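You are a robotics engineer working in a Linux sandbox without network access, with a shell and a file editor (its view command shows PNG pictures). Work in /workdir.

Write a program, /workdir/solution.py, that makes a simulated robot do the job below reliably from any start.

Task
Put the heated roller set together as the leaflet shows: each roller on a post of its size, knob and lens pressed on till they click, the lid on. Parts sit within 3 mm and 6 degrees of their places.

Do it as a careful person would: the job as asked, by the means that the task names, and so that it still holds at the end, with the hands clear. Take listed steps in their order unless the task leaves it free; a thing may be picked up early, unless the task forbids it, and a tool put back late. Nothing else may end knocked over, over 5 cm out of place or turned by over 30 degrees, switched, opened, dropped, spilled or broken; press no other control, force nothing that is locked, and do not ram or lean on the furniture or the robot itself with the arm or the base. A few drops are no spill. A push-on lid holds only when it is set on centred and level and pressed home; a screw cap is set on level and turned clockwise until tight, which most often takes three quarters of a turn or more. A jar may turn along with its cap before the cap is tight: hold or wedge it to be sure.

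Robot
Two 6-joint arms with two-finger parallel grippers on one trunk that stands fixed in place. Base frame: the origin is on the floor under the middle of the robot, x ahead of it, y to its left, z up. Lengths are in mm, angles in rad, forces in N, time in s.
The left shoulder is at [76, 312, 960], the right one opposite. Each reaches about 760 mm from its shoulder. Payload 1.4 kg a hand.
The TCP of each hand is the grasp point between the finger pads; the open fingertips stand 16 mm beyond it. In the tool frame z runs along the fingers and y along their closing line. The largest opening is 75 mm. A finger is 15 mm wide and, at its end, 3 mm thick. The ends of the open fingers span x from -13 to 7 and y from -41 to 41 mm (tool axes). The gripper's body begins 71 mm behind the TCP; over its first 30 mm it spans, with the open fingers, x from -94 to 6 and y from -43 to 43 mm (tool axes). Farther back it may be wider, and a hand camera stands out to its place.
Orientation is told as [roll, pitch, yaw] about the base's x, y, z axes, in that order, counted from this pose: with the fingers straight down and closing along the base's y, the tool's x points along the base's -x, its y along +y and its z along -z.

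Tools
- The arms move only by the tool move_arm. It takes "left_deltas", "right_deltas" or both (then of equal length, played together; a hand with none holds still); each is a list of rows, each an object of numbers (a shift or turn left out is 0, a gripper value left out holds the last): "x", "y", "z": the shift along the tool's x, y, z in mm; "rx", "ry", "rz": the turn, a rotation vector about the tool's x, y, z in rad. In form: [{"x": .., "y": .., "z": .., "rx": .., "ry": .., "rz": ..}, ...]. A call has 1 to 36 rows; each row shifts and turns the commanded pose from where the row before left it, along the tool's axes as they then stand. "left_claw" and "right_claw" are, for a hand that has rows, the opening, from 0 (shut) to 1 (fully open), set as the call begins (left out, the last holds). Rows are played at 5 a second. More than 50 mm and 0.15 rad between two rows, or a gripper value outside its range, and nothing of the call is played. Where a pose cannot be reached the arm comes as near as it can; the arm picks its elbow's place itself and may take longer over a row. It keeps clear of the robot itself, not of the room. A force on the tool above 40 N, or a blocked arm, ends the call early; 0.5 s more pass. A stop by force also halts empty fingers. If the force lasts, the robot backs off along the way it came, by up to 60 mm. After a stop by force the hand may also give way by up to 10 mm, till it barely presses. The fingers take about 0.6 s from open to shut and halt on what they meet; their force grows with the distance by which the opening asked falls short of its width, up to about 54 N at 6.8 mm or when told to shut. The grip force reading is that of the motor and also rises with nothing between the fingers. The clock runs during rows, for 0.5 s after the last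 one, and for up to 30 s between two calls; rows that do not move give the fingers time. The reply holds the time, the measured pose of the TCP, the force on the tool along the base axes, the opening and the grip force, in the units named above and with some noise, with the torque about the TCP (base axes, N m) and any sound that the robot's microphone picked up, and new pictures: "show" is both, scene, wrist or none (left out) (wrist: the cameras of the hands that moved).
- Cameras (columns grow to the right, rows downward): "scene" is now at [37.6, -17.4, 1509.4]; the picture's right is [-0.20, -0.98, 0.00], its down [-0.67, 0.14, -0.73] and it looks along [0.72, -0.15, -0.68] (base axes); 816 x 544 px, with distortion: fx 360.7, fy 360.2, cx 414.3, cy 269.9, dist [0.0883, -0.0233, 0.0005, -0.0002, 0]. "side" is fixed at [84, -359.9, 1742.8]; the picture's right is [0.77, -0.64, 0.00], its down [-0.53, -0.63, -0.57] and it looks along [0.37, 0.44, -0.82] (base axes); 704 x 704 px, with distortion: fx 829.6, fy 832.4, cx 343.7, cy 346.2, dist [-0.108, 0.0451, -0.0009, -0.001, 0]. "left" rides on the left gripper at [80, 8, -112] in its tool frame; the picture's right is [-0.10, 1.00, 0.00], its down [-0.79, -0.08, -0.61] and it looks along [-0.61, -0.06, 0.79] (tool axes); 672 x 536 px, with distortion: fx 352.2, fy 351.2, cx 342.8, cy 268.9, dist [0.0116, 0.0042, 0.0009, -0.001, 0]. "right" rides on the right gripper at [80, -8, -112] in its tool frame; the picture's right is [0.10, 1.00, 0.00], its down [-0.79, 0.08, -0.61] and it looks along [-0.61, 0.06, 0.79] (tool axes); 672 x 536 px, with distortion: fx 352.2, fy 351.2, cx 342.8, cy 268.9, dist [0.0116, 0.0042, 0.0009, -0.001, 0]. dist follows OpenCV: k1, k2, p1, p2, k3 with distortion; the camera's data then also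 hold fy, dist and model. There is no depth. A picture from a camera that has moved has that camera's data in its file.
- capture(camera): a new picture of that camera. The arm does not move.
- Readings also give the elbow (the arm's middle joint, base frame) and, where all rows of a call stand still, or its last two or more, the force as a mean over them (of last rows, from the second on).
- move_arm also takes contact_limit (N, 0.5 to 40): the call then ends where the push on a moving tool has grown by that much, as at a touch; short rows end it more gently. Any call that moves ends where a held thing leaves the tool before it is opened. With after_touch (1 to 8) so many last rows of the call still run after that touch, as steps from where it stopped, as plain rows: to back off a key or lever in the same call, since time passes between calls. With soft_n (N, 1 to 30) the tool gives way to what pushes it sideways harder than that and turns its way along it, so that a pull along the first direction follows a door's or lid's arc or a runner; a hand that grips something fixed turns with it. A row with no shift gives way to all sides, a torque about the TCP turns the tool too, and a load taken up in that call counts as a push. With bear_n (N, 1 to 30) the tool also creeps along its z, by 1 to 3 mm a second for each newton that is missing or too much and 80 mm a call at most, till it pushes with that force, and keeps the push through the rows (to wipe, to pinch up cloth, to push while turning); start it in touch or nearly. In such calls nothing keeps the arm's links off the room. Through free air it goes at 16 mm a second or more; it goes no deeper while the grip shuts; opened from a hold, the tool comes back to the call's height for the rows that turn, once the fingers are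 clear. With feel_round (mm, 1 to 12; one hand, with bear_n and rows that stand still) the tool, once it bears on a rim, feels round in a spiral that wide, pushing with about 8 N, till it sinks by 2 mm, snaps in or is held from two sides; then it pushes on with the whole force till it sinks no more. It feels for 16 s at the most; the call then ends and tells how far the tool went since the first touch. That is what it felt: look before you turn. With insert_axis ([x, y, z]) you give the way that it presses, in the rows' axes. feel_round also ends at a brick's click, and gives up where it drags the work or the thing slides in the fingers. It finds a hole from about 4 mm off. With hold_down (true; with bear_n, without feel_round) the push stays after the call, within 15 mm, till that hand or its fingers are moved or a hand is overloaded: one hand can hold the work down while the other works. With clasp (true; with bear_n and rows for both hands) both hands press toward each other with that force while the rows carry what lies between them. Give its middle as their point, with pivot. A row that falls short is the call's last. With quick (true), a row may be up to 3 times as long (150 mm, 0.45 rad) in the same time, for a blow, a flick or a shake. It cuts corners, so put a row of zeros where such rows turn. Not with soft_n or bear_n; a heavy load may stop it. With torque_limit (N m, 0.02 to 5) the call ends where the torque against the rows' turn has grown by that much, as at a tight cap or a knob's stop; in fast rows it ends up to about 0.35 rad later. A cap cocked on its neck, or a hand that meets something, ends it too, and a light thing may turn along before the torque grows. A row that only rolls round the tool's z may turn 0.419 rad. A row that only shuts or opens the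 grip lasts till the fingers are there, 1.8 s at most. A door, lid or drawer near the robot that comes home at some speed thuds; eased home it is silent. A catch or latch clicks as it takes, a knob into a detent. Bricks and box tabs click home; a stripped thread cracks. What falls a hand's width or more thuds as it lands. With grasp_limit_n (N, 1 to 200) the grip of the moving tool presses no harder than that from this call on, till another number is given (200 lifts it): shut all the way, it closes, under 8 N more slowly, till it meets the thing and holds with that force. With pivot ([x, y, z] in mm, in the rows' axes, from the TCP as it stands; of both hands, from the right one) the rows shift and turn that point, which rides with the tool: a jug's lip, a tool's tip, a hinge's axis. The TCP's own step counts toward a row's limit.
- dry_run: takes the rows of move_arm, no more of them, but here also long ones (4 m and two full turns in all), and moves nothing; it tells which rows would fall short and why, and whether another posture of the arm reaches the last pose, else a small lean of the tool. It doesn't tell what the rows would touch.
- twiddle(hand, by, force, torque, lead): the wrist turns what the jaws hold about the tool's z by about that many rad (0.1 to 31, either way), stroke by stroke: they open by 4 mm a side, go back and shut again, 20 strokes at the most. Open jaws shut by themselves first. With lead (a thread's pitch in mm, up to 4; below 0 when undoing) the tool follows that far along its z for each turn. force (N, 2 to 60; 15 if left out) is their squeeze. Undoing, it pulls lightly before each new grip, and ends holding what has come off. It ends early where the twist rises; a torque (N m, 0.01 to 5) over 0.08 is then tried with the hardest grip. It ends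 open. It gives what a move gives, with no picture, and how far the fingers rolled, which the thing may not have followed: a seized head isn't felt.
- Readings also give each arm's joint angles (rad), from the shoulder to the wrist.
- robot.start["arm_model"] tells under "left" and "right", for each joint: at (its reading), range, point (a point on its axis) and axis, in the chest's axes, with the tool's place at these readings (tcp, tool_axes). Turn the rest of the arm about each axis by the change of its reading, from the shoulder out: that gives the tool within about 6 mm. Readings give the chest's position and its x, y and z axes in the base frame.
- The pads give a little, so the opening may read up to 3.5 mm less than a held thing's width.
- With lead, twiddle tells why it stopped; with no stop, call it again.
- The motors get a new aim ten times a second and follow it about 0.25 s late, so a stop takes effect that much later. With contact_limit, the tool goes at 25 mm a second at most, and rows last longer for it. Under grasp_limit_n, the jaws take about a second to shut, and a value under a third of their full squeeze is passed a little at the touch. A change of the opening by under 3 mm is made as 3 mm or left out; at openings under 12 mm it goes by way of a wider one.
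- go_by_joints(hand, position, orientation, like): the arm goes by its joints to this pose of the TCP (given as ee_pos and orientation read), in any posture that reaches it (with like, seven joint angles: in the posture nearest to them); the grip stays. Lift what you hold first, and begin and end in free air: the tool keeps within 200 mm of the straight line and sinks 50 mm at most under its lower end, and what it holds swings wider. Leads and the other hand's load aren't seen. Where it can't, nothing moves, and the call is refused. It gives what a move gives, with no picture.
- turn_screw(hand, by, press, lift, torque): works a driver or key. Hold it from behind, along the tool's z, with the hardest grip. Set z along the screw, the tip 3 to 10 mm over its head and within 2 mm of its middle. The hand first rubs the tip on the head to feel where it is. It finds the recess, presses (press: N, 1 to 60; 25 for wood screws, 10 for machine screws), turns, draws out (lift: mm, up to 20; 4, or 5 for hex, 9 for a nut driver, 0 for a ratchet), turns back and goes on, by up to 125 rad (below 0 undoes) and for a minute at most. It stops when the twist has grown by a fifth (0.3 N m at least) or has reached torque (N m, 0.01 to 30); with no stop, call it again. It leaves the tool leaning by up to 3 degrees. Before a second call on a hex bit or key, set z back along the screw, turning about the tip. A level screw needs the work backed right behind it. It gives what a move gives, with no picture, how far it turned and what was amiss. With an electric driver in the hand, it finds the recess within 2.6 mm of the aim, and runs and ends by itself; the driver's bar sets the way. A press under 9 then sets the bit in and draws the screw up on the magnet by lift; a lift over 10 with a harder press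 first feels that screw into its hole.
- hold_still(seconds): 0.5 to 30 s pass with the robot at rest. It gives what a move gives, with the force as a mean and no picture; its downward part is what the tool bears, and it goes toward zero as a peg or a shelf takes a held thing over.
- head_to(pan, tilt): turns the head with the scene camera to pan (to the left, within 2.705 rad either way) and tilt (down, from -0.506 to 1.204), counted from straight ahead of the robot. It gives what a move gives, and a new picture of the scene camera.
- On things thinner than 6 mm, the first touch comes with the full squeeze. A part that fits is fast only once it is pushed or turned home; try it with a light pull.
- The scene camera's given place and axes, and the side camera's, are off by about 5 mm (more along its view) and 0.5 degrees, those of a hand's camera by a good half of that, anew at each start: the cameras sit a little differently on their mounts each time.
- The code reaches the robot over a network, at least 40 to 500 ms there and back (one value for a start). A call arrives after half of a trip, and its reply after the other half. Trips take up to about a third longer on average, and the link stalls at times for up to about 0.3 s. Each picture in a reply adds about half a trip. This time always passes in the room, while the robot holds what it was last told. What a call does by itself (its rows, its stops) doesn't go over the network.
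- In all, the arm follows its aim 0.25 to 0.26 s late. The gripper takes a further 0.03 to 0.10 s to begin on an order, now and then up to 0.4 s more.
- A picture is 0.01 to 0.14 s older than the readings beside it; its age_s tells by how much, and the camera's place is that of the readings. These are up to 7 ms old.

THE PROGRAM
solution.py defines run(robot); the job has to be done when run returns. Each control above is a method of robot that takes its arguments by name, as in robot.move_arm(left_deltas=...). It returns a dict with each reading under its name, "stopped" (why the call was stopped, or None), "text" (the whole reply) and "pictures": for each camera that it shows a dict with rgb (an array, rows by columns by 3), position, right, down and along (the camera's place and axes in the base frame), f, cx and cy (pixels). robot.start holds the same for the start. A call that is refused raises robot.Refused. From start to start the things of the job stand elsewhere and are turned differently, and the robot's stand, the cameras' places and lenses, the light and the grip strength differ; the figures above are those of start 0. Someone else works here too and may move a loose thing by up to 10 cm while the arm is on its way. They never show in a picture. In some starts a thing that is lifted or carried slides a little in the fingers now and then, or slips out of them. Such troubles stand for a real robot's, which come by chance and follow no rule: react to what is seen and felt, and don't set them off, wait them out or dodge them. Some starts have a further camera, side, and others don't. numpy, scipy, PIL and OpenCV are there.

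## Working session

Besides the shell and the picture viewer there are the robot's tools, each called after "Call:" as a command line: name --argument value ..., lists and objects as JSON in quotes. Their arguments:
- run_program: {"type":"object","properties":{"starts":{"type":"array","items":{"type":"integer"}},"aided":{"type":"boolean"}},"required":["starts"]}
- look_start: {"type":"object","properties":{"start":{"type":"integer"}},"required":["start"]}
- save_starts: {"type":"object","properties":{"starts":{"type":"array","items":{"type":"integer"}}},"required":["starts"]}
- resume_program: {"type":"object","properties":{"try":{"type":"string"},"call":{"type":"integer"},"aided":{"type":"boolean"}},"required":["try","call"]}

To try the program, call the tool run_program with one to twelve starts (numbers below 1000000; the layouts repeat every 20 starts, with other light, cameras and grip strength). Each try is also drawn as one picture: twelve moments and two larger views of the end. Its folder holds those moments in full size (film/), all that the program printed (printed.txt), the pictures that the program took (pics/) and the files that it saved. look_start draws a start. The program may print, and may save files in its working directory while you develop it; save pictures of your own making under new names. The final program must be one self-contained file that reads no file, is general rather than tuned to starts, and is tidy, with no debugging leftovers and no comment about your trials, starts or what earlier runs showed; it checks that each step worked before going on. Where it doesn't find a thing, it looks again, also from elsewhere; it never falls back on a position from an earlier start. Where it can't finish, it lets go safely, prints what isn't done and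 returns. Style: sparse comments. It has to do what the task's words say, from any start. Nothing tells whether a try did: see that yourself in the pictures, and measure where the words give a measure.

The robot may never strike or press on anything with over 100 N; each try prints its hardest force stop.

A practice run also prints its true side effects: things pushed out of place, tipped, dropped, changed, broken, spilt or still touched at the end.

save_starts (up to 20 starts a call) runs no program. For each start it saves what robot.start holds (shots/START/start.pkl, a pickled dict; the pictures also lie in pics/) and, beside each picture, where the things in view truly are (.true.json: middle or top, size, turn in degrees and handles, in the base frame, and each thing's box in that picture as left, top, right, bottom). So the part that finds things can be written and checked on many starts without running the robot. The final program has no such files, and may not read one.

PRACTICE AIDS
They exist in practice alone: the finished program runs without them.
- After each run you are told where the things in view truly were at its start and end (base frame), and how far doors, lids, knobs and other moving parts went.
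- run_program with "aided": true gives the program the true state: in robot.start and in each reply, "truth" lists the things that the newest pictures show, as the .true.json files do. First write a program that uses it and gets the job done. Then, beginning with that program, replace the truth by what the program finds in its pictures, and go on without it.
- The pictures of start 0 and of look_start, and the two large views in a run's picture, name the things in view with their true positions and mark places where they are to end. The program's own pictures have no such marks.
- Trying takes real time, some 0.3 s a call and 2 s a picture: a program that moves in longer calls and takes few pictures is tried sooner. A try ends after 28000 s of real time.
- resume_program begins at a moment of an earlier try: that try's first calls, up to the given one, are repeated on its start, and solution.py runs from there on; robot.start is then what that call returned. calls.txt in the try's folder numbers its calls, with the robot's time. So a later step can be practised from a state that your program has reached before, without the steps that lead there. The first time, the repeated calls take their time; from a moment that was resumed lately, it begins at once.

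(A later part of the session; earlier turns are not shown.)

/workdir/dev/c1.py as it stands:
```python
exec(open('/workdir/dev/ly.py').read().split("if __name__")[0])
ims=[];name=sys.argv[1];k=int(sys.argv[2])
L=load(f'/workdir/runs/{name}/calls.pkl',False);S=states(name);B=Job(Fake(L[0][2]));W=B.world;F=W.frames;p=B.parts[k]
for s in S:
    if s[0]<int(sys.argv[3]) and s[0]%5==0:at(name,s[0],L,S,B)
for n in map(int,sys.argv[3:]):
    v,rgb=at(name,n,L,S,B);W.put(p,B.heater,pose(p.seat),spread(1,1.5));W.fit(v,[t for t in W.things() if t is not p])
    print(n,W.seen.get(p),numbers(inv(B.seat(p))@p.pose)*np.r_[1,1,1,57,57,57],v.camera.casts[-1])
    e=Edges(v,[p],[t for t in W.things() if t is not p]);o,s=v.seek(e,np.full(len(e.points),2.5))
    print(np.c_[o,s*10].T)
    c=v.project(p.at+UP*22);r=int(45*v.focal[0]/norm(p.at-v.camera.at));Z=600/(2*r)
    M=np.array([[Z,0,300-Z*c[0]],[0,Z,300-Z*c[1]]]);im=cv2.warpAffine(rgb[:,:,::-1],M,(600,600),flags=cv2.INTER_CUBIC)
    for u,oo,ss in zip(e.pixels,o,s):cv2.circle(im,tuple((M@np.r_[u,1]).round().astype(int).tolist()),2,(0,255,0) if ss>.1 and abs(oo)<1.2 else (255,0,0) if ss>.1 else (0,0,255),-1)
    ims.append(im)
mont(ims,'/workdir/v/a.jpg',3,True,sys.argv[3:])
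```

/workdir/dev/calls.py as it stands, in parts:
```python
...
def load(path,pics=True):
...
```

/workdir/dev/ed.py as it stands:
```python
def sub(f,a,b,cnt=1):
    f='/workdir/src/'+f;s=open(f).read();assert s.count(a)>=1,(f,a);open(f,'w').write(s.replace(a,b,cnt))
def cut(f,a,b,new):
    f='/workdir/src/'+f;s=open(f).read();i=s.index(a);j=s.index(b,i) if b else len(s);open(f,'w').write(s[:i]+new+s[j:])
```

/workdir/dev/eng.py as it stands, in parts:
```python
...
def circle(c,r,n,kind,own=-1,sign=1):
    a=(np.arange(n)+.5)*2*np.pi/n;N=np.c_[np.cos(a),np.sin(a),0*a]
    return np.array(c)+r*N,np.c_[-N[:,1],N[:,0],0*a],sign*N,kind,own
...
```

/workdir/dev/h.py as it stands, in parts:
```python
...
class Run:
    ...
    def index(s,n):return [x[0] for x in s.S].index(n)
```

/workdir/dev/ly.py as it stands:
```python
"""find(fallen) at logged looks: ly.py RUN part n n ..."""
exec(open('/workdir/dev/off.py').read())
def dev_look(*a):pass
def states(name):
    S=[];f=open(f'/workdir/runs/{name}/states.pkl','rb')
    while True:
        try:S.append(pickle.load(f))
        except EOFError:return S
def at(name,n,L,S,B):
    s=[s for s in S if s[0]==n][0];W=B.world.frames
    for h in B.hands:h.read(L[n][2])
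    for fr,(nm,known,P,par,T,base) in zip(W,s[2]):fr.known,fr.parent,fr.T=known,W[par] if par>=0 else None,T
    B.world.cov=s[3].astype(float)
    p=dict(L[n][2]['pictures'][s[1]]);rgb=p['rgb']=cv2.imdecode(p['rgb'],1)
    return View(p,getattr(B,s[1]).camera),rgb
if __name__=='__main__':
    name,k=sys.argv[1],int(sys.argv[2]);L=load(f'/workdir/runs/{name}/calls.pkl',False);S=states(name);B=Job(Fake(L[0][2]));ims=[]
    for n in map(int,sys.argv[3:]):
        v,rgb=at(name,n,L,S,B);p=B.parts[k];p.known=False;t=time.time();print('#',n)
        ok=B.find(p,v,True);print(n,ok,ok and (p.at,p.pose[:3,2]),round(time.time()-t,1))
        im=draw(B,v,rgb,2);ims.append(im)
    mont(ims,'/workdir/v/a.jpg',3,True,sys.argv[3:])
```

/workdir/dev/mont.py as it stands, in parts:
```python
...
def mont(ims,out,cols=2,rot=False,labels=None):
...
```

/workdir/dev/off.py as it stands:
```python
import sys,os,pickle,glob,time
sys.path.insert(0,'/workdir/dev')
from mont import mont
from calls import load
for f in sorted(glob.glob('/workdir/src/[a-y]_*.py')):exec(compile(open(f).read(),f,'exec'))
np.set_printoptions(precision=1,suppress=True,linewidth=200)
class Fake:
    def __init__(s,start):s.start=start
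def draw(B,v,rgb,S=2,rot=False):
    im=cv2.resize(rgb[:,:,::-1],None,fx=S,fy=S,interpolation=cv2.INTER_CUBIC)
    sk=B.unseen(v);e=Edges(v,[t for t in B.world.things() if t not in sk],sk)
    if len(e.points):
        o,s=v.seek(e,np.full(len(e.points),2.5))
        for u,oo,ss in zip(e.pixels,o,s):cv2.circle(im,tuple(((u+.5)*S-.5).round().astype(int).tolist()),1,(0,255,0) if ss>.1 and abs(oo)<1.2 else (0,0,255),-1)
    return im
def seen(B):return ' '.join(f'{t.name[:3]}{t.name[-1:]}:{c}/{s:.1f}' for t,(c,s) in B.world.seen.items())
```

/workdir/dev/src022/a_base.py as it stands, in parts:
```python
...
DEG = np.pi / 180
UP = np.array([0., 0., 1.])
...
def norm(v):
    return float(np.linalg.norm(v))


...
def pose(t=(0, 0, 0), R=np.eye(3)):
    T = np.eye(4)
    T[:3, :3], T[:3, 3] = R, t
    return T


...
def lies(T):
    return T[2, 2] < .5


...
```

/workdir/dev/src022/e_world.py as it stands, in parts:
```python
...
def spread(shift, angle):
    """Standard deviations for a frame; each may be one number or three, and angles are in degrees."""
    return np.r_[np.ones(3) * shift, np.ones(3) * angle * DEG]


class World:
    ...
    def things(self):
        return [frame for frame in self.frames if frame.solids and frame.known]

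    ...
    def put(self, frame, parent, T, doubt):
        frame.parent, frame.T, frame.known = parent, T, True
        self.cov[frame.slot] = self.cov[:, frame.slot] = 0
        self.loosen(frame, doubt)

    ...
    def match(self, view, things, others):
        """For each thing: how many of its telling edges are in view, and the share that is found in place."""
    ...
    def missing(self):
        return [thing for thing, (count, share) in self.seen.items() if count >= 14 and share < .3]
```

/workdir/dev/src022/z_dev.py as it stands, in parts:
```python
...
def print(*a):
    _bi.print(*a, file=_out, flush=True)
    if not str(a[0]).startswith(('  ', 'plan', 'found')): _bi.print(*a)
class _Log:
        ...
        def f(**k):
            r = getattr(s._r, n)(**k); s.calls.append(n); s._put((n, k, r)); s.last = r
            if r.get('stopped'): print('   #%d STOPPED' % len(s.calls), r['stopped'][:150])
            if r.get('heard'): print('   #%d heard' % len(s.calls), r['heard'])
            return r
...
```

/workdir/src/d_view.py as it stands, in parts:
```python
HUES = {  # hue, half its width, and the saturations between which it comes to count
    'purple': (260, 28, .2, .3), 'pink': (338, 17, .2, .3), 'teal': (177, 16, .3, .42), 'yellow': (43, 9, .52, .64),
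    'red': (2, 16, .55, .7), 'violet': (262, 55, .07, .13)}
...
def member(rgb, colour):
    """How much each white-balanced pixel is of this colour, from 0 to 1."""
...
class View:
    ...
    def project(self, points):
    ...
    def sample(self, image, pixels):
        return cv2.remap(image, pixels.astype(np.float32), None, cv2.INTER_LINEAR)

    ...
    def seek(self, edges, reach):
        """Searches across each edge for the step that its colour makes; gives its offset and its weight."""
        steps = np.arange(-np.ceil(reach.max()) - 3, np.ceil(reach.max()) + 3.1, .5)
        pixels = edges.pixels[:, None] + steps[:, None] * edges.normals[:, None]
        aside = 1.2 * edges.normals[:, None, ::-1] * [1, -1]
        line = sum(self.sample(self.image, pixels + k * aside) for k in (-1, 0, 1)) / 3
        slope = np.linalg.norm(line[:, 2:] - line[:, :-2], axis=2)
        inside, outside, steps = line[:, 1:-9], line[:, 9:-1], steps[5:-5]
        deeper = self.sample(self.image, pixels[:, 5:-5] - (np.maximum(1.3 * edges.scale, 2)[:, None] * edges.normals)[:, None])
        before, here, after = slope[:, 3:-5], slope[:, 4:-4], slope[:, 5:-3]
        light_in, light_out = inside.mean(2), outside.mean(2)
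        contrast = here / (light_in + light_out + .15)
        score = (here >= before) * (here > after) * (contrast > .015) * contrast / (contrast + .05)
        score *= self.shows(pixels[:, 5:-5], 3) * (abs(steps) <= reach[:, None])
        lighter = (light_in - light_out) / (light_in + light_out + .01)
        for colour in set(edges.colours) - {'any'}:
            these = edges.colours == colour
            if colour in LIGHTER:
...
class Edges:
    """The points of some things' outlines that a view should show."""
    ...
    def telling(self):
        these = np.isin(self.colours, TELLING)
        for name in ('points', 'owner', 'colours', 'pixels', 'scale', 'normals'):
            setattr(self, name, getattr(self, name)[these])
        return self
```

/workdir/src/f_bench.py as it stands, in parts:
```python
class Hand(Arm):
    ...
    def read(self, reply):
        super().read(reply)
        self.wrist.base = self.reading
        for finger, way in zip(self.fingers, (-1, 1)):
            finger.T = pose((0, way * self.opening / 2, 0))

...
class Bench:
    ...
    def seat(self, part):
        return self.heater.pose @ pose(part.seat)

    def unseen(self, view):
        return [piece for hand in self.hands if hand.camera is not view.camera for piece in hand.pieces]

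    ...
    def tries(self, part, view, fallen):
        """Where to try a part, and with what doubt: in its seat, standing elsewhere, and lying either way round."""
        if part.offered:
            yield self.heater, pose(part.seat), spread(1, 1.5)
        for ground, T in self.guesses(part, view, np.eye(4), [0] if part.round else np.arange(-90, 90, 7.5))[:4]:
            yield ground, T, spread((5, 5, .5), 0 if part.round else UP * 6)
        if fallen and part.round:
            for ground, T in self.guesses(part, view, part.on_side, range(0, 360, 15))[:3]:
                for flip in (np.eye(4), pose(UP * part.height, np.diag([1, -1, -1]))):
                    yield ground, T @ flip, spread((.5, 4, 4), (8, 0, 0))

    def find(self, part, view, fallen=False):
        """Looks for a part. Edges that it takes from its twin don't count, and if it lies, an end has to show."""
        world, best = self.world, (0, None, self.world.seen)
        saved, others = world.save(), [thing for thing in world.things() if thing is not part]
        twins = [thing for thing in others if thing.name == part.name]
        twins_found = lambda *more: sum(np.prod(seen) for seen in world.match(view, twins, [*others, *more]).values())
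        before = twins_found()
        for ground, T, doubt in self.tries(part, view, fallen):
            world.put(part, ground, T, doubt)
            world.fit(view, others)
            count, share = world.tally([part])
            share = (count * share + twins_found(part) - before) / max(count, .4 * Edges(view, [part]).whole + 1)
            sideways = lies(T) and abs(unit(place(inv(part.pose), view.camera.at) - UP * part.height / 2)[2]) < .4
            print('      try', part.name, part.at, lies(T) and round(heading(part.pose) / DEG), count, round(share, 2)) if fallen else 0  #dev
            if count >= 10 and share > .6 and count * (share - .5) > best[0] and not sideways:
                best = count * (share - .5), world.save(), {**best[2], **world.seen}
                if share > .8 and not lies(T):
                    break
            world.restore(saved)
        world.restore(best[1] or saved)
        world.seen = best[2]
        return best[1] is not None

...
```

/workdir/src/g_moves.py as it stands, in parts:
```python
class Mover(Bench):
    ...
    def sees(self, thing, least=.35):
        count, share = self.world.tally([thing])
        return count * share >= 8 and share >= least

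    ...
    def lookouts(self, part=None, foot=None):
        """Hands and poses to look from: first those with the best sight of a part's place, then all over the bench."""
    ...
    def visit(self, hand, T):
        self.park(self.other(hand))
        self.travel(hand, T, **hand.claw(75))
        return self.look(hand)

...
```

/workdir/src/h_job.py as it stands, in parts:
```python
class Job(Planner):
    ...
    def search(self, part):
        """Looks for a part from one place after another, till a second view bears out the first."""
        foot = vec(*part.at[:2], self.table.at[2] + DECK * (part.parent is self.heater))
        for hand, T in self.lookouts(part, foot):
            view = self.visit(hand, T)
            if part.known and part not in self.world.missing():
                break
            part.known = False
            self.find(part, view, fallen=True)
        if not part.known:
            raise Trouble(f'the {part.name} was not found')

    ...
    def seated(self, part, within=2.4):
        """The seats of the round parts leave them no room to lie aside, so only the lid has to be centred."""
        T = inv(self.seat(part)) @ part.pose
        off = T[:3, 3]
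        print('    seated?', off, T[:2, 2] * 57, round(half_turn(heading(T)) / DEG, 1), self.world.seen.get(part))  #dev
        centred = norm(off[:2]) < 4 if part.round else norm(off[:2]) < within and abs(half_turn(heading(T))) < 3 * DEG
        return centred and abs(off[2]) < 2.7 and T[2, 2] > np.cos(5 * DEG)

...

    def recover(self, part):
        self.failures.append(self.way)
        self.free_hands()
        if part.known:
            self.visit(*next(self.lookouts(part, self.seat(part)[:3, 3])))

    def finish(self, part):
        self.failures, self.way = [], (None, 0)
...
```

View /workdir/v/a.jpg

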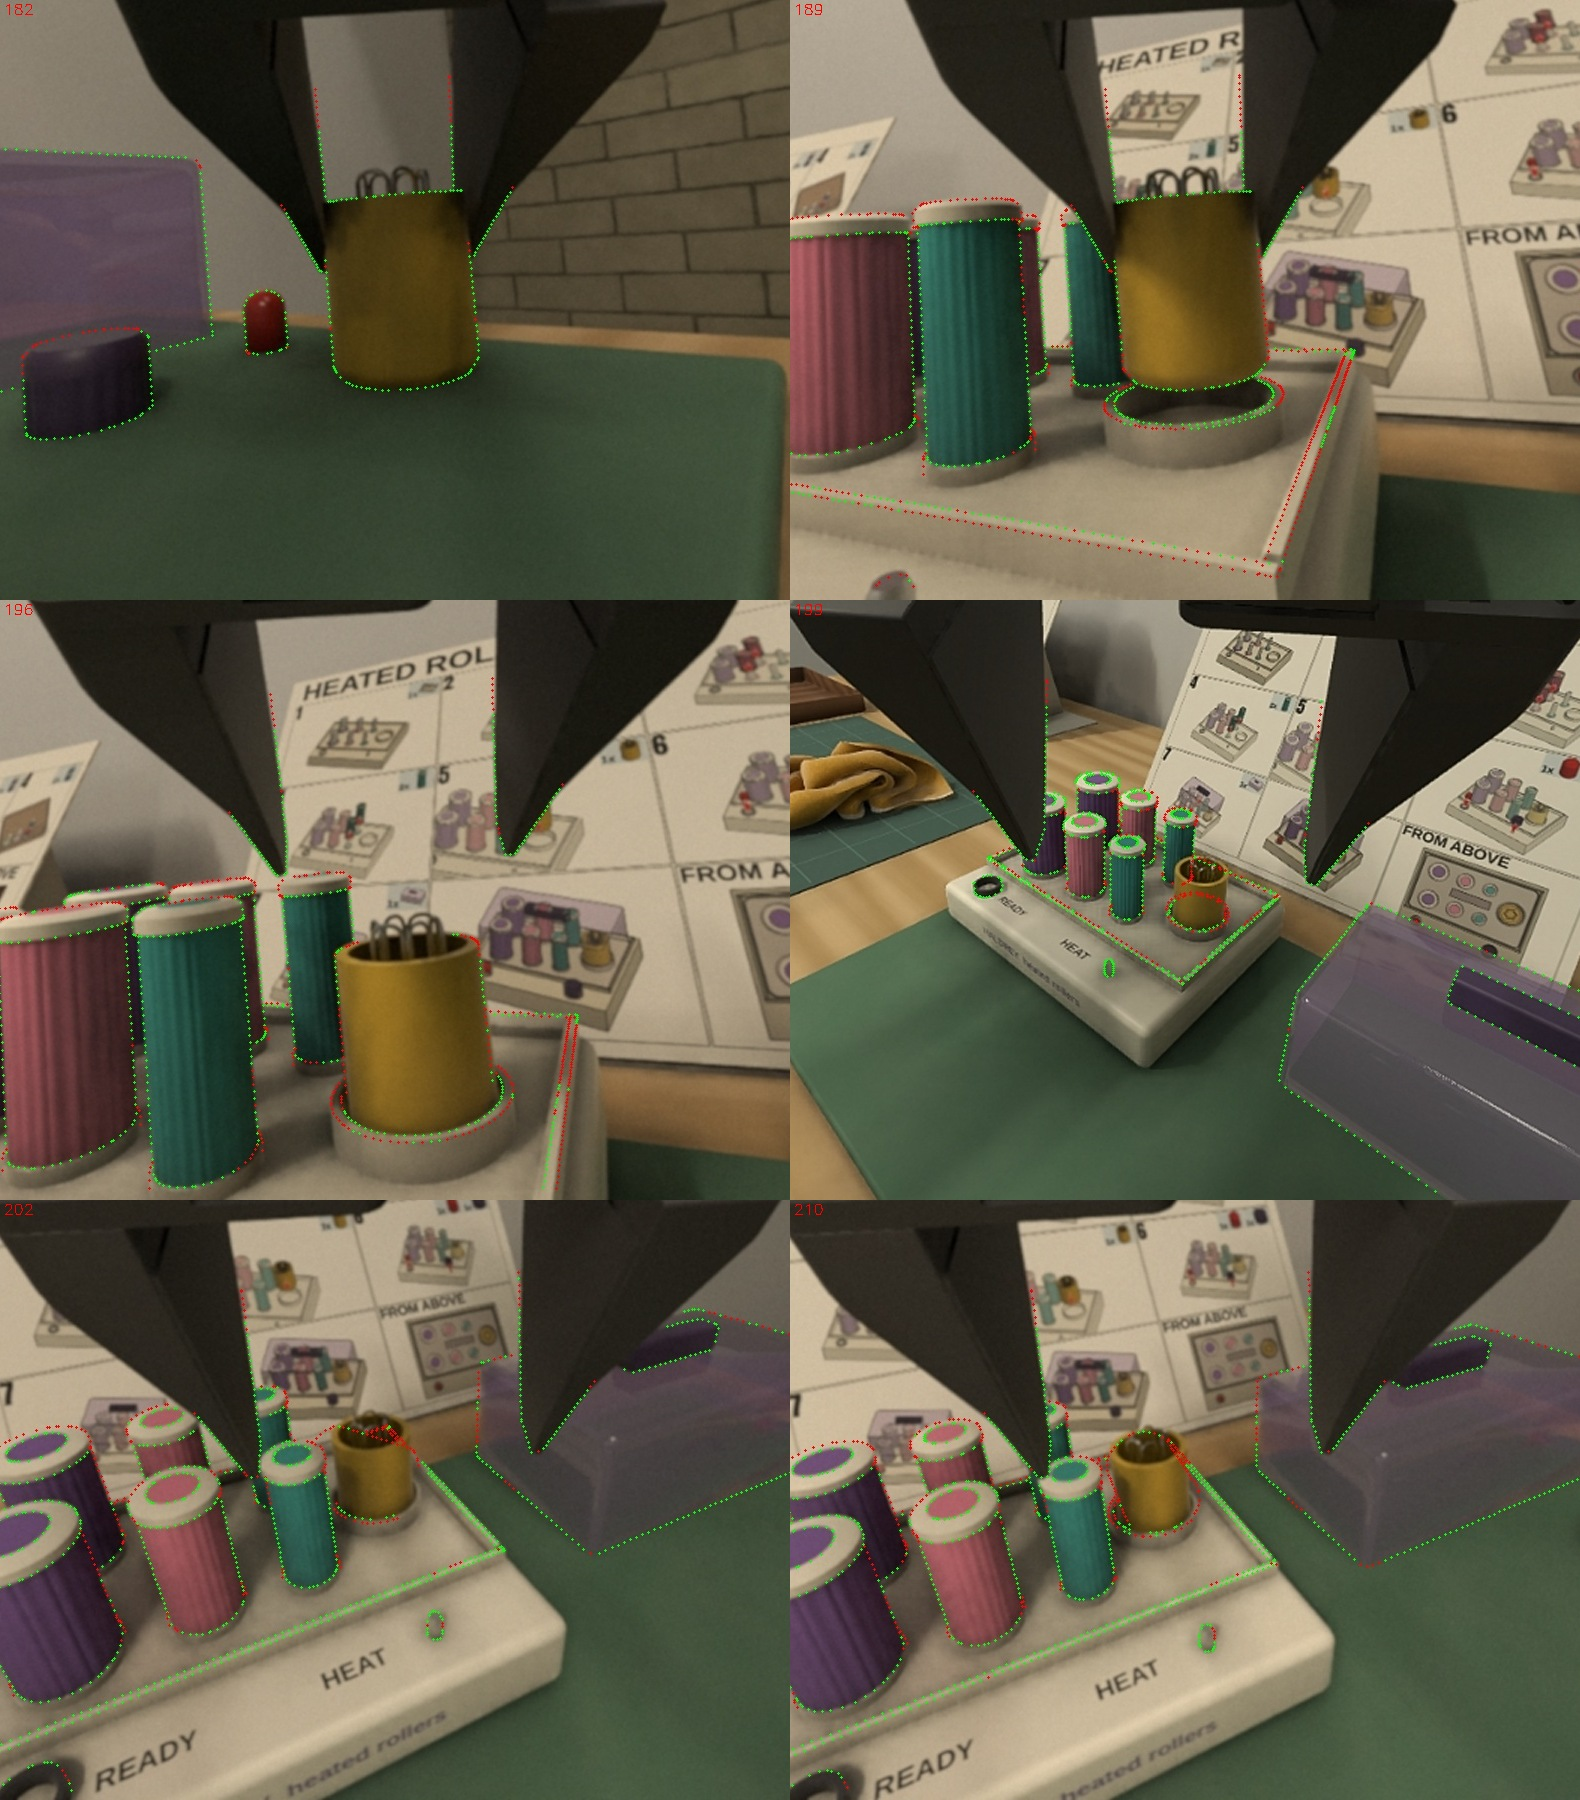

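```bash
cd /workdir; python3 dev/c1.py 025_start9 6 196 199 202 | grep np.int; python3 - <<'EOF'
import sys;sys.argv=['x']
exec(open('/workdir/dev/ly.py').read().split("if __name__")[0])
name='025_start9';L=load(f'/workdir/runs/{name}/calls.pkl',False);S=states(name);B=Job(Fake(L[0][2]));W=B.world;p=B.parts[6]
for s in S:
    if s[0]<196:at(name,s[0],L,S,B)
v,rgb=at(name,196,L,S,B);c=v.project(B.seat(p)[:3,3]+UP*25).round().astype(int)
row=v.image[c[1],c[0]-58:c[0]+58:3];hsv=cv2.cvtColor(row[None],cv2.COLOR_RGB2HSV)[0]
np.set_printoptions(precision=2);print(hsv[:,0].round());print(hsv[:,1]);print(hsv[:,2]);print(member(row,'yellow'));print(np.median(v.camera.casts,0))
EOF
```

```text
196 (np.int64(64), np.float64(0.3125)) [ 0.8 -0.2 -0.7 -1.4  0.5  0. ] [1.1 1.  0.9]
199 (np.int64(24), np.float64(0.6666666666666666)) [ 0.2 -0.2  0.1  0.1  0.2 -0. ] [1.  1.  0.9]
202 (np.int64(34), np.float64(0.5588235294117647)) [ 0.2  0.5 -0.5  0.7 -0.2  0.1] [1.1 1.  0.8]
[ 50.  46.  41.  43.  45.  45.  46.  46.  46.  46.  46.  46.  47.  46.  47.  46.  46.  45.  45.  45.  45.  45.  45.  45.  45.  45.  45.  45.  45.  45.  45.  45.  46.  46.  44.  43.  81. 170. 173.]
[0.05 0.06 0.11 0.3  0.57 0.65 0.7  0.74 0.73 0.74 0.76 0.72 0.73 0.72 0.72 0.73 0.71 0.73 0.72 0.72 0.71 0.72 0.7  0.7  0.7  0.71 0.71 0.71 0.71 0.7  0.7  0.69 0.68 0.67 0.59 0.41 0.29 0.52 0.56]
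[0.68 0.63 0.58 0.55 0.45 0.42 0.41 0.41 0.41 0.42 0.43 0.45 0.47 0.48 0.49 0.52 0.56 0.57 0.59 0.61 0.65 0.68 0.71 0.74 0.75 0.76 0.76 0.76 0.75 0.73 0.71 0.71 0.69 0.65 0.59 0.55 0.21 0.18 0.19]
[0.   0.   0.   0.   0.38 1.   1.   1.   1.   1.   1.   1.   1.   1.   1.   1.   1.   1.   1.   1.   1.   1.   1.   1.   1.   1.   1.   1.   1.   1.   1.   1.   1.   1.   0.61 0.   0.   0.   0.  ]
[1.09 1.   0.85]
```

```bash
cd /workdir; cat > dev/c2.py <<'EOF'
"""share statistics per part under variants of seek"""
exec(open('/workdir/dev/ly.py').read().split("if __name__")[0])
src=open('/workdir/src/d_view.py').read()
variants={'base':(src,None),'deep2.2':(src.replace('1.3 * edges.scale, 2)','2.2 * edges.scale, 3)'),None),'sat':(src,(43,9,.44,.58)),'both':(src.replace('1.3 * edges.scale, 2)','2.2 * edges.scale, 3)'),(43,9,.47,.6))}
seeks={}
for k,(s,y) in variants.items():
    g=dict(globals());exec(s,g);seeks[k]=g['View'].seek
Y=HUES['yellow'];res={}
for name in sys.argv[1:]:
    L=load(f'/workdir/runs/{name}/calls.pkl',False);S=states(name);B=Job(Fake(L[0][2]));W=B.world;one={}
    for i,s in enumerate(S):
        if i%2 and i>3:continue
        v,rgb=at(name,s[0],L,S,B);sk=B.unseen(v);th=[t for t in W.things() if t not in sk];e=Edges(v,th,sk).telling()
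        if not len(e.points):continue
        for k,(_,y) in variants.items():
            HUES['yellow']=y or Y;o,sc=seeks[k](v,e,np.full(len(e.points),2.5));f=(sc>.1)&(abs(o)<np.maximum(1.2,.5*e.scale))
            for j in np.unique(e.owner):
                m=e.owner==j;t=th[j]
                if m.sum()>=14 and t.name and not (t.name!='lid' and B.parts[9].parent is not B.table):
                    key=t.name[:3]+('H' if t.parent is B.heater else '');res.setdefault(key,{}).setdefault(k,[]).append(f[m].mean())
                    if key=='pinH':one.setdefault(k,[]).append(f[m].mean())
    print(name,{k:round(float(np.mean(x)),2) for k,x in one.items()},flush=True)
for key,r in sorted(res.items()):print(key,len(r['base']),' | '.join(f'{k} {np.mean(x):.2f}/{np.percentile(x,10):.2f}' for k,x in r.items()))
EOF
python3 dev/c2.py 025_start{9,2,5,14} 014_start2{0,1,2,3,4,6,7,8,9}
```

```text
025_start9 {'base': 0.2, 'deep2.2': 0.29, 'sat': 0.2, 'both': 0.29}
025_start2 {'base': 0.36, 'deep2.2': 0.57, 'sat': 0.36, 'both': 0.57}
025_start5 {'base': 0.52, 'deep2.2': 0.73, 'sat': 0.52, 'both': 0.73}
025_start14 {'base': 0.6, 'deep2.2': 0.8, 'sat': 0.6, 'both': 0.8}
014_start20 {'base': 0.5, 'deep2.2': 0.63, 'sat': 0.5, 'both': 0.63}
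014_start21 {'base': 0.46, 'deep2.2': 0.59, 'sat': 0.46, 'both': 0.59}
014_start22 {'base': 0.39, 'deep2.2': 0.55, 'sat': 0.39, 'both': 0.55}
014_start23 {'base': 0.46, 'deep2.2': 0.64, 'sat': 0.46, 'both': 0.64}
014_start24 {'base': 0.53, 'deep2.2': 0.71, 'sat': 0.53, 'both': 0.71}
014_start26 {'base': 0.4, 'deep2.2': 0.65, 'sat': 0.4, 'both': 0.65}
014_start27 {'base': 0.42, 'deep2.2': 0.6, 'sat': 0.42, 'both': 0.6}
014_start28 {'base': 0.53, 'deep2.2': 0.76, 'sat': 0.53, 'both': 0.76}
014_start29 {'base': 0.46, 'deep2.2': 0.63, 'sat': 0.46, 'both': 0.63}
hea 265 base 0.92/0.83 | deep2.2 0.93/0.84 | sat 0.92/0.83 | both 0.93/0.84
kno 147 base 0.85/0.61 | deep2.2 0.86/0.61 | sat 0.85/0.61 | both 0.86/0.61
knoH 32 base 0.97/0.88 | deep2.2 0.97/0.88 | sat 0.97/0.88 | both 0.97/0.88
lar 159 base 0.94/0.86 | deep2.2 0.95/0.89 | sat 0.94/0.86 | both 0.95/0.89
larH 398 base 0.83/0.55 | deep2.2 0.87/0.63 | sat 0.83/0.55 | both 0.87/0.63
len 106 base 0.83/0.61 | deep2.2 0.88/0.71 | sat 0.83/0.61 | both 0.88/0.71
lenH 39 base 0.96/0.86 | deep2.2 0.96/0.90 | sat 0.96/0.86 | both 0.96/0.90
lid 566 base 0.83/0.67 | deep2.2 0.83/0.67 | sat 0.83/0.67 | both 0.83/0.67
lidH 9 base 0.92/0.85 | deep2.2 0.92/0.85 | sat 0.92/0.85 | both 0.92/0.85
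med 215 base 0.95/0.90 | deep2.2 0.95/0.89 | sat 0.95/0.90 | both 0.95/0.89
medH 371 base 0.92/0.83 | deep2.2 0.93/0.85 | sat 0.92/0.83 | both 0.93/0.85
pin 118 base 0.81/0.63 | deep2.2 0.93/0.84 | sat 0.81/0.63 | both 0.93/0.84
pinH 161 base 0.46/0.07 | deep2.2 0.65/0.26 | sat 0.46/0.07 | both 0.65/0.26
sma 208 base 0.95/0.89 | deep2.2 0.95/0.88 | sat 0.95/0.89 | both 0.95/0.88
smaH 325 base 0.90/0.76 | deep2.2 0.92/0.80 | sat 0.90/0.76 | both 0.92/0.80
```

```bash
cd /workdir; cat > dev/c3.py <<'EOF'
exec(open('/workdir/dev/ly.py').read().split("if __name__")[0])
ims=[];labs=[]
for a in sys.argv[1:]:
    name,n=a.split(':');n=int(n)
    L=load(f'/workdir/runs/{name}/calls.pkl',False);S=states(name);B=Job(Fake(L[0][2]));W=B.world;F=W.frames;p=B.parts[6]
    for s in S[:12]:at(name,s[0],L,S,B)
    v,rgb=at(name,n,L,S,B)
    if p.parent is not B.heater or lies(p.pose):W.put(p,B.heater,pose(p.seat),0)
    e=Edges(v,[p],[t for t in W.things() if t is not p]);o,s=v.seek(e,np.full(len(e.points),2.5))
    c=v.project(p.at+UP*22);r=int(40*v.focal[0]/norm(p.at-v.camera.at));Z=450/(2*r)
    M=np.array([[Z,0,225-Z*c[0]],[0,Z,225-Z*c[1]]]);im=cv2.warpAffine(rgb[:,:,::-1],M,(450,450),flags=cv2.INTER_CUBIC)
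    for u,oo,ss in zip(e.pixels,o,s):cv2.circle(im,tuple((M@np.r_[u,1]).round().astype(int).tolist()),2,(0,255,0) if ss>.1 and abs(oo)<1.2 else (255,0,0) if ss>.1 else (0,0,255),-1)
    ims.append(im);labs.append(a[-9:])
mont(ims,'/workdir/v/a.jpg',3,True,labs)
EOF
python3 dev/c3.py 025_start9:196 025_start9:202 025_start9:204 014_start22:216 014_start22:231 014_start24:264 && echo ok
```

```text
ok
```

View /workdir/v/a.jpg

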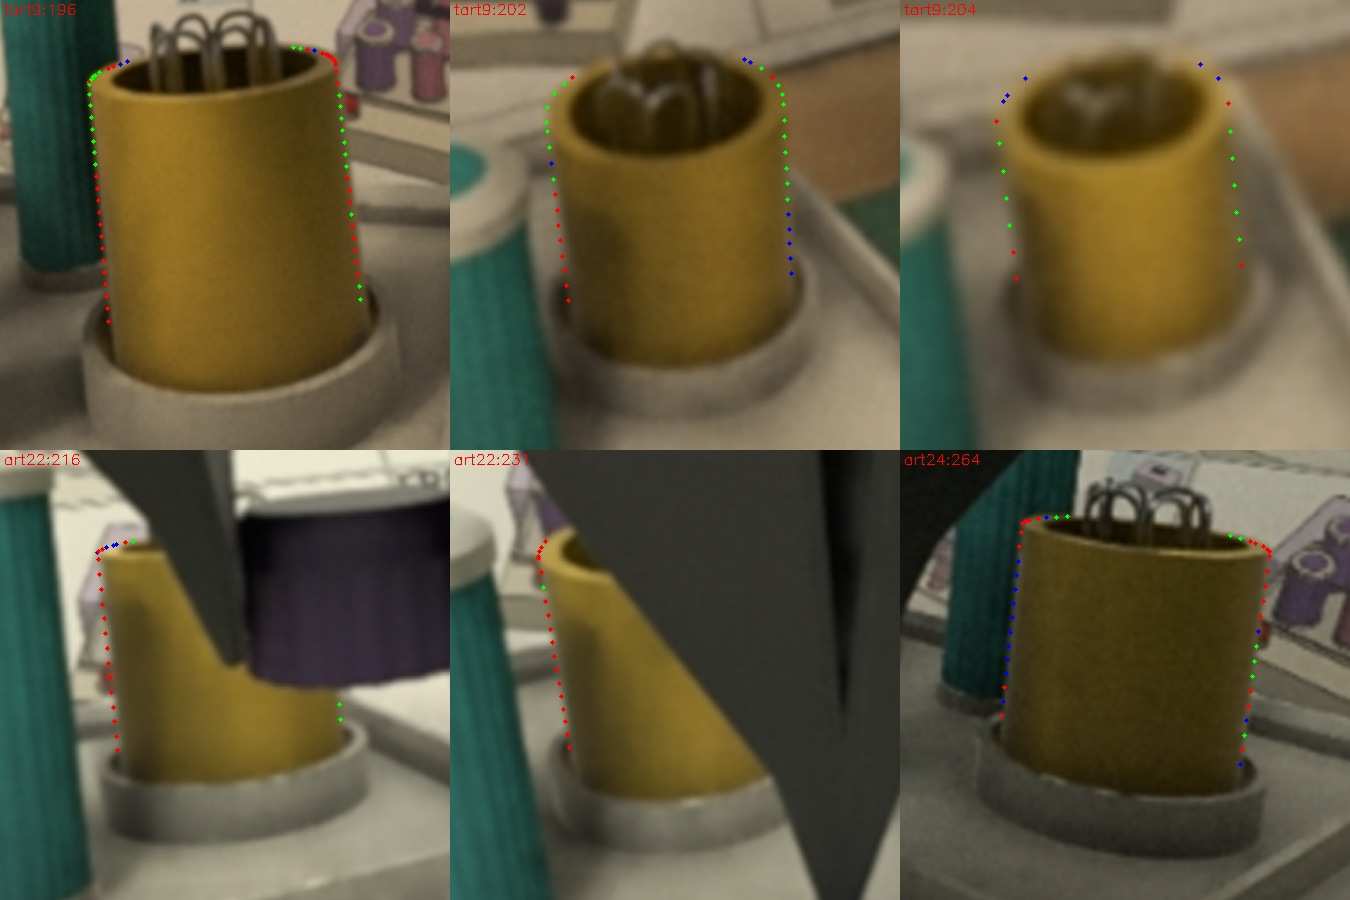

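```bash
cd /workdir; python3 - <<'EOF'
s=open('dev/c2.py').read()
i=s.index('variants=');j=s.index('seeks={}')
s=s[:i]+'''D=lambda d:src.replace('1.3 * edges.scale, 2)',"np.where(edges.colours=='yellow',%g,1.3) * edges.scale, 2)"%d)
SAT=lambda s:s.replace("(43, 9, .52, .64)","(43, 9, .45, .58)")
variants={'base':(src,None),'2.2':(D(2.2),None),'3':(D(3),None),'4':(D(4),None),'3sat':(SAT(D(3)),None),'sat':(SAT(src),None)}
'''+s[j:]
s=s.replace("if i%2 and i>3:continue","if i%2 and i>3 or s[2][W.frames.index(B.parts[5])][3]!=W.frames.index(B.heater) and i>3:continue")
open('dev/c2.py','w').write(s)
EOF
grep -n "^HUES" src/*.py; python3 dev/c2.py 025_start{2,5,14} 014_start2{0,1,2,3,4,6,7,8,9} | grep "^0\|^pin"
```

```text
src/d_view.py:1:HUES = {  # hue, half its width, and the saturations between which it comes to count
025_start2 {'base': 0.36, '2.2': 0.54, '3': 0.7, '4': 0.76, '3sat': 0.8, 'sat': 0.57}
025_start5 {'base': 0.54, '2.2': 0.72, '3': 0.78, '4': 0.86, '3sat': 0.86, 'sat': 0.71}
025_start14 {'base': 0.61, '2.2': 0.77, '3': 0.89, '4': 0.9, '3sat': 0.93, 'sat': 0.8}
014_start20 {'base': 0.5, '2.2': 0.6, '3': 0.69, '4': 0.76, '3sat': 0.87, 'sat': 0.69}
014_start21 {'base': 0.48, '2.2': 0.59, '3': 0.7, '4': 0.83, '3sat': 0.87, 'sat': 0.63}
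014_start22 {'base': 0.4, '2.2': 0.55, '3': 0.69, '4': 0.77, '3sat': 0.83, 'sat': 0.6}
014_start23 {'base': 0.46, '2.2': 0.59, '3': 0.69, '4': 0.76, '3sat': 0.79, 'sat': 0.64}
014_start24 {'base': 0.54, '2.2': 0.69, '3': 0.79, '4': 0.83, '3sat': 0.84, 'sat': 0.72}
014_start26 {'base': 0.39, '2.2': 0.56, '3': 0.75, '4': 0.82, '3sat': 0.87, 'sat': 0.65}
014_start27 {'base': 0.42, '2.2': 0.58, '3': 0.68, '4': 0.74, '3sat': 0.81, 'sat': 0.6}
014_start28 {'base': 0.51, '2.2': 0.7, '3': 0.77, '4': 0.85, '3sat': 0.88, 'sat': 0.75}
014_start29 {'base': 0.46, '2.2': 0.63, '3': 0.69, '4': 0.74, '3sat': 0.8, 'sat': 0.66}
pin 47 base 0.84/0.67 | 2.2 0.93/0.85 | 3 0.95/0.91 | 4 0.96/0.91 | 3sat 0.96/0.92 | sat 0.92/0.79
pinH 156 base 0.47/0.06 | 2.2 0.63/0.30 | 3 0.74/0.47 | 4 0.80/0.63 | 3sat 0.84/0.69 | sat 0.67/0.32
```

```bash
cd /workdir; python3 - <<'EOF'
exec(open('dev/ed.py').read())
sub('d_view.py',"(43, 9, .52, .64)","(43, 9, .47, .6)")
sub('d_view.py','''        deeper = self.sample(self.image, pixels[:, 5:-5] - (np.maximum(1.3 * edges.scale, 2)[:, None] * edges.normals)[:, None])
''','''        depth = np.where(edges.colours == 'yellow', 3.5, 1.3) * edges.scale  # the glossy cup pales at its outline
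        deeper = self.sample(self.image, pixels[:, 5:-5] - (np.maximum(depth, 2)[:, None] * edges.normals)[:, None])
''')
sub('f_bench.py','''        """Where to try a part, and with what doubt: in its seat, standing elsewhere, and lying either way round."""
        if part.offered:
            yield self.heater, pose(part.seat), spread(1, 1.5)''','''        """Where to try a part: in its seat, standing elsewhere, and lying either way round. With each
        come its doubt, and the share of its edges that is enough to try no further."""
        if part.offered:
            yield self.heater, pose(part.seat), spread(1, 1.5), .6''')
sub('f_bench.py',"0 if part.round else UP * 6)","0 if part.round else UP * 6), .8")
sub('f_bench.py',"spread((.5, 4, 4), (8, 0, 0))","spread((.5, 4, 4), (8, 0, 0)), 1")
sub('f_bench.py',"for ground, T, doubt in self.tries(","for ground, T, doubt, enough in self.tries(")
sub('f_bench.py',"if share > .8 and not lies(T):","if share > enough:")
sub('h_job.py','''            if part.known and part not in self.world.missing():
                break
            part.known = False
            self.find(part, view, fallen=True)
''','''            if self.sees(part, .5):
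                break
            if not part.known or part in self.world.missing():
                part.known = False
                self.find(part, view, fallen=True)
''')
sub('h_job.py','''    def recover(self, part):
''','''    def recover(self, part):
        """Clears the hands and looks at the heater. Every other time the part is looked for afresh."""
''')
sub('h_job.py','''            self.visit(*next(self.lookouts(part, self.seat(part)[:3, 3])))
''','''            self.visit(*next(self.lookouts(part, self.seat(part)[:3, 3])))
            part.known = len(self.failures) % 2 == 1 and part not in self.world.missing()
''')
EOF
cat dev/sv.py; python3 dev/c1.py 025_start9 6 196 199 202 204 | grep np.int
```

```text
"""survey regression"""
exec(open('/workdir/dev/off.py').read())
def dev_look(*a):pass
TR=np.array([(503,257),(503,187),(503,119),(503,55),(503,-45),(503,-103),(503,-197),(563,-200),(553,-140),(661,-110)])
for d in sys.argv[1:]:
    L=[];f=open(d+'/calls.pkl','rb')
    for _ in range(9):L.append(pickle.load(f))
    B=Job(Fake(L[0][2]));k=0;t=time.time();out=[]
    for n,kw,r in L[1:]:
        for h in B.hands:h.read(r)
        if not r['pictures'] or k==2:continue
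        k+=1;side=list(r['pictures'])[0];h=getattr(B,side);p=dict(r['pictures'][side]);p['rgb']=cv2.imdecode(p['rgb'],1)
        for e in B.hands:e.drift()
        v=View(p,h.camera)
        if B.heater.known:B.take_in(v)
        if B.heater.known or B.find_heater(v):
            for p in B.parts:p.known or B.find(p,v)
        out.append(sum(p.known for p in B.parts))
    off=B.heater.at[:2]-(638,160)
    print(d.split('/')[-1],out,[round(np.linalg.norm(TR-(p.at[:2]-off),axis=1).min()) if p.known else None for p in B.parts],round(time.time()-t,1))
196 (np.int64(63), np.float64(0.7777777777777778)) [ 0.1  0.   0.2 -0.1  0.2  0. ] [1.1 1.  0.9]
199 (np.int64(24), np.float64(1.0)) [ 0.2 -0.2  0.   0.1  0.1  0. ] [1.  1.  0.9]
202 (np.int64(35), np.float64(0.8571428571428571)) [ 0.2 -0.3 -0.3  0.3  0.3  0.2] [1.1 1.  0.8]
204 (np.int64(19), np.float64(0.47368421052631576)) [-0.3 -0.3 -0.6  0.3 -0.4 -0. ] [1.1 1.  0.9]
```

```bash
cd /workdir; (python3 dev/sv.py runs/012_* runs/013_* > /tmp/a.txt 2>&1 & python3 dev/sv.py runs/014_* runs/025_* runs/011_* > /tmp/b.txt 2>&1; wait); cat /tmp/a.txt /tmp/b.txt
```

```text
     took turn_camera 99 646
012_start1 [10, 10] [2, 2, 4, 2, 6, 7, 8, 8, 7, 6] 7.9
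012_start2 [10, 10] [3, 4, 4, 3, 7, 8, 10, 9, 8, 8] 6.5
     took turn_camera 162 612
012_start4 [10, 10] [5, 6, 5, 5, 7, 9, 12, 11, 9, 8] 8.7
012_start5 [10, 10] [0, 1, 2, 1, 3, 3, 3, 3, 3, 3] 6.7
012_start6 [10, 10] [3, 4, 3, 5, 8, 7, 10, 10, 8, 8] 5.7
     took turn_camera 429 626
012_start7 [10, 10] [1, 1, 1, 2, 3, 3, 4, 4, 3, 4] 8.5
     took turn_camera 134 655
013_start10 [10, 10] [2, 3, 3, 4, 6, 7, 9, 9, 7, 7] 8.0
013_start11 [10, 10] [2, 2, 1, 1, 1, 2, 3, 3, 2, 2] 9.3
013_start12 [10, 10] [2, 3, 3, 4, 6, 7, 8, 8, 7, 7] 7.6
013_start13 [10, 10] [1, 0, 1, 1, 2, 2, 3, 3, 2, 3] 6.5
013_start14 [10, 10] [0, 0, 1, 1, 1, 1, 2, 2, 1, 2] 7.1
013_start15 [10, 10] [2, 2, 2, 3, 5, 5, 7, 6, 5, 5] 7.7
013_start16 [10, 10] [1, 1, 1, 1, 0, 0, 1, 1, 1, 1] 7.1
     took turn_camera 223 615
013_start17 [10, 10] [1, 1, 2, 3, 4, 5, 6, 6, 5, 5] 8.0
013_start18 [10, 10] [2, 3, 4, 3, 6, 7, 9, 9, 7, 7] 8.0
013_start19 [10, 10] [1, 0, 1, 1, 2, 3, 3, 3, 3, 3] 7.9
013_start8 [10, 10] [3, 3, 2, 2, 3, 4, 5, 5, 4, 3] 4.6
013_start9 [10, 10] [1, 2, 1, 1, 1, 1, 2, 1, 1, 1] 8.8
     took turn_camera 105 626
014_start20 [10, 10] [3, 4, 5, 3, 8, 7, 10, 10, 9, 8] 9.9
     took turn_camera 103 620
014_start21 [10, 10] [3, 4, 4, 5, 9, 7, 11, 10, 9, 8] 9.4
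014_start22 [10, 10] [3, 4, 3, 4, 7, 8, 10, 10, 8, 8] 7.4
014_start23 [10, 10] [1, 1, 1, 1, 1, 0, 1, 1, 1, 1] 6.5
     took turn_camera 163 618
014_start24 [10, 10] [6, 5, 5, 5, 7, 9, 12, 12, 10, 8] 8.8
014_start25 [10, 10] [0, 1, 1, 1, 2, 3, 3, 3, 3, 3] 7.8
014_start26 [10, 10] [3, 2, 3, 4, 7, 6, 8, 8, 7, 7] 7.1
     took turn_camera 202 634
014_start27 [10, 10] [1, 1, 1, 2, 3, 4, 4, 4, 4, 4] 9.9
014_start28 [10, 10] [3, 4, 4, 3, 6, 5, 8, 8, 6, 5] 8.5
014_start29 [10, 10] [1, 1, 1, 1, 2, 1, 2, 2, 2, 2] 6.3
014_start30 [10, 10] [3, 3, 3, 4, 6, 8, 9, 9, 8, 7] 6.8
014_start31 [9, 10] [0, 0, 1, 1, 1, 1, 1, 1, 1, 2] 8.0
025_start14 [10, 10] [0, 0, 0, 1, 1, 1, 2, 2, 1, 2] 6.4
025_start2 [10, 10] [3, 4, 5, 3, 7, 8, 10, 10, 8, 8] 6.0
025_start5 [10, 10] [0, 1, 2, 1, 3, 3, 3, 3, 3, 3] 7.1
025_start9 [10, 10] [1, 1, 1, 1, 0, 0, 1, 1, 1, 1] 8.4
     took turn_camera 145 589
011_start0 [10, 10] [4, 3, 4, 3, 7, 8, 10, 10, 8, 8] 7.5
011_start3 [10, 10] [1, 1, 1, 1, 0, 1, 1, 1, 1, 1] 5.7
```

```bash
cd /workdir; cat > dev/stat.py <<'EOF'
import re,sys,glob,numpy as np,collections
np.set_printoptions(precision=2,suppress=True,linewidth=200)
R=collections.defaultdict(list);V=lambda s:np.array(s.split(),float)
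for d in sys.argv[1:]:
    part=None;last=''
    for l in open(d+'/log.txt'):
        if l.startswith('plan') and 'press' not in l[:11]:part=l.split()[1][:3]
        if l==last:continue
        last=l
        if m:=re.match(r'\s+opening ([\d.]+)',l):R['opening',part].append(float(m[1]))
        if m:=re.match(r'\s+grasp miss \[(.*?)\]',l):R['graspmiss',part].append(np.linalg.norm(V(m[1])))
        if m:=re.match(r'\s+down \[(.*?)\]',l):v=V(m[1]);R['down xy',part].append(np.linalg.norm(v[:2]));R['down z',part].append(v[2])
        if m:=re.match(r'\s+seated\? \[(.*?)\] \[(.*?)\] (\S+) \(np.int64\((\d+)\), np.float64\((.*?)\)',l):
            v=V(m[1]);R['seat xy',part].append(np.linalg.norm(v[:2]));R['seat z',part].append(v[2]);R['seat tilt',part].append(np.linalg.norm(V(m[2])));R['seat share',part].append(float(m[5]));R['seat count',part].append(int(m[4]))
        if m:=re.match(r'\s+press (\d+) .* True',l):R['click',part].append(int(m[1]))
for k in sorted(R):print(*k,len(R[k]),np.percentile(R[k],[0,5,50,95,100]))
EOF
python3 dev/stat.py runs/014_* runs/025_* runs/01[5-9]* runs/020*
```

```text
Traceback (most recent call last):
  File "/workdir/dev/stat.py", line 16, in <module>
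    for k in sorted(R):print(*k,len(R[k]),np.percentile(R[k],[0,5,50,95,100]))
             ~~~~~~^^^
TypeError: '<' not supported between instances of 'NoneType' and 'str'
```

```bash
cd /workdir; mv dev/stat.py dev/margins.py; sed -i "s/part=None;last/part='?';last/" dev/margins.py; python3 dev/margins.py runs/014_* runs/025_* runs/01[5-9]* runs/020*
```

```text
click ? 5 [17. 17. 17. 24. 25.]
click kno 14 [17. 17. 17. 23. 23.]
click len 14 [17. 17. 17. 34. 34.]
down xy kno 15 [0.4  0.43 1.08 4.   5.61]
down xy lar 37 [0.32 0.9  1.5  2.72 3.81]
down xy len 27 [ 0.63  0.67  2.2   7.99 11.05]
down xy lid 32 [0.36 0.46 2.43 5.38 6.31]
down xy med 33 [0.1  0.58 1.43 2.76 2.91]
down xy pin 15 [0.22 0.22 1.71 3.08 4.32]
down xy sma 31 [0.61 0.82 2.06 3.13 3.21]
down z kno 15 [-2.8  -2.66 -1.1   2.11  2.6 ]
down z lar 37 [-2.6  -2.08 -0.5   7.94  9.5 ]
down z len 27 [-3.1  -0.9  -0.1   1.61  2.2 ]
down z lid 32 [-3.6  -2.7  -1.35  3.08  4.8 ]
down z med 33 [-2.8  -2.74 -0.9   0.04  4.2 ]
down z pin 15 [-3.4  -2.98 -1.9  -0.68 -0.4 ]
down z sma 31 [-3.8  -3.4  -1.2   0.35  0.4 ]
graspmiss kno 15 [0.36 0.62 1.21 1.51 1.77]
graspmiss lar 32 [0.3  0.55 1.4  2.3  2.64]
graspmiss len 27 [0.57 0.8  1.25 2.13 2.32]
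graspmiss lid 30 [0.55 0.66 1.76 3.   3.27]
graspmiss med 32 [0.54 0.58 1.32 2.1  2.51]
graspmiss pin 15 [0.99 1.15 1.75 3.72 3.75]
graspmiss sma 32 [0.14 0.37 1.46 2.63 2.7 ]
opening kno 15 [24.6 24.6 24.8 25.  25. ]
opening lar 32 [35.5  35.5  35.85 36.24 36.3 ]
opening len 27 [12.   12.23 12.5  12.6  12.6 ]
opening lid 30 [69.1  69.14 69.5  69.6  69.6 ]
opening med 32 [28.8  28.86 29.1  29.2  29.2 ]
opening pin 15 [35.8  35.94 36.3  36.6  36.6 ]
opening sma 32 [22.8  22.8  23.05 23.4  23.6 ]
seat count ? 6 [20.   20.25 21.   21.75 22.  ]
seat count kno 28 [39.  42.7 58.  66.  67. ]
seat count lar 32 [ 46.    79.95 114.5  125.45 127.  ]
seat count len 37 [13.  13.  21.  23.2 24. ]
seat count lid 36 [ 59.   75.5  88.  142.  143. ]
seat count med 32 [ 58.    90.55 102.5  111.45 113.  ]
seat count pin 22 [ 7.  20.1 52.  64.9 68. ]
seat count sma 33 [ 28.   46.   97.  103.4 105. ]
seat share ? 6 [0.9  0.91 0.95 1.   1.  ]
seat share kno 28 [0.79 0.83 0.97 1.   1.  ]
seat share lar 32 [0.91 0.92 0.96 0.98 0.98]
seat share len 37 [0.86 0.9  1.   1.   1.  ]
seat share lid 36 [0.69 0.75 0.86 0.98 0.99]
seat share med 32 [0.93 0.94 0.97 0.98 0.98]
seat share pin 22 [0.   0.13 0.56 0.82 0.84]
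seat share sma 33 [0.61 0.79 0.96 0.98 0.99]
seat tilt ? 6 [3.58 3.59 3.87 4.76 4.88]
seat tilt kno 28 [0.58 0.88 1.63 2.92 3.01]
seat tilt lar 32 [0.   0.1  0.1  0.22 0.32]
seat tilt len 37 [0.32 0.44 2.08 4.99 5.42]
seat tilt lid 36 [0.   0.1  0.22 0.58 0.73]
seat tilt med 32 [0.   0.1  0.2  0.4  0.45]
seat tilt pin 22 [ 0.    0.    0.66 57.04 57.04]
seat tilt sma 33 [0.   0.   0.14 0.54 0.81]
seat xy ? 6 [0.76 0.78 1.   1.64 1.8 ]
seat xy kno 28 [0.22 0.37 0.99 2.31 3.14]
seat xy lar 32 [0.1  0.14 0.43 0.93 1.06]
seat xy len 37 [0.1  0.27 0.98 1.73 2.35]
seat xy lid 36 [0.54 0.68 1.34 2.4  3.  ]
seat xy med 32 [0.1  0.21 0.52 0.97 1.12]
seat xy pin 22 [ 0.22  0.22  1.57 16.9  17.  ]
seat xy sma 33 [ 0.1   0.16  0.76 18.6  44.33]
seat z ? 6 [-0.3  -0.28  0.    1.05  1.1 ]
seat z kno 28 [0.7  0.88 1.7  2.1  2.1 ]
seat z lar 32 [0.3  0.3  0.5  0.64 1.  ]
seat z len 37 [-0.5  -0.32  0.7   1.74  2.  ]
seat z lid 36 [-1.3  -1.23 -0.25  0.82  2.  ]
seat z med 32 [0.1  0.16 0.4  0.5  0.6 ]
seat z pin 22 [-1.   -0.99 -0.1  19.   19.  ]
seat z sma 33 [-0.3  -0.04  0.5   0.8   0.8 ]
```

```bash
cd /workdir; python3 - <<'EOF'
exec(open('dev/ed.py').read())
sub('h_job.py','''        return centred and abs(off[2]) < 2.7 and T[2, 2] > np.cos(5 * DEG)''','''        high, tilt = (3.6, 8) if part.clicks else (2.7, 5)
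        return centred and abs(off[2]) < high and T[2, 2] > np.cos(tilt * DEG)''')
sub('h_job.py','''        """The seats of the round parts leave them no room to lie aside, so only the lid has to be centred."""''','''        """The seats of the round parts leave them no room to lie aside, so only the lid has to be centred.
        The knob and the lens are too small to be measured closely; their click tells the rest."""''')
EOF
dev/mk.sh dev/drop.py
```

```text
(no output)
```

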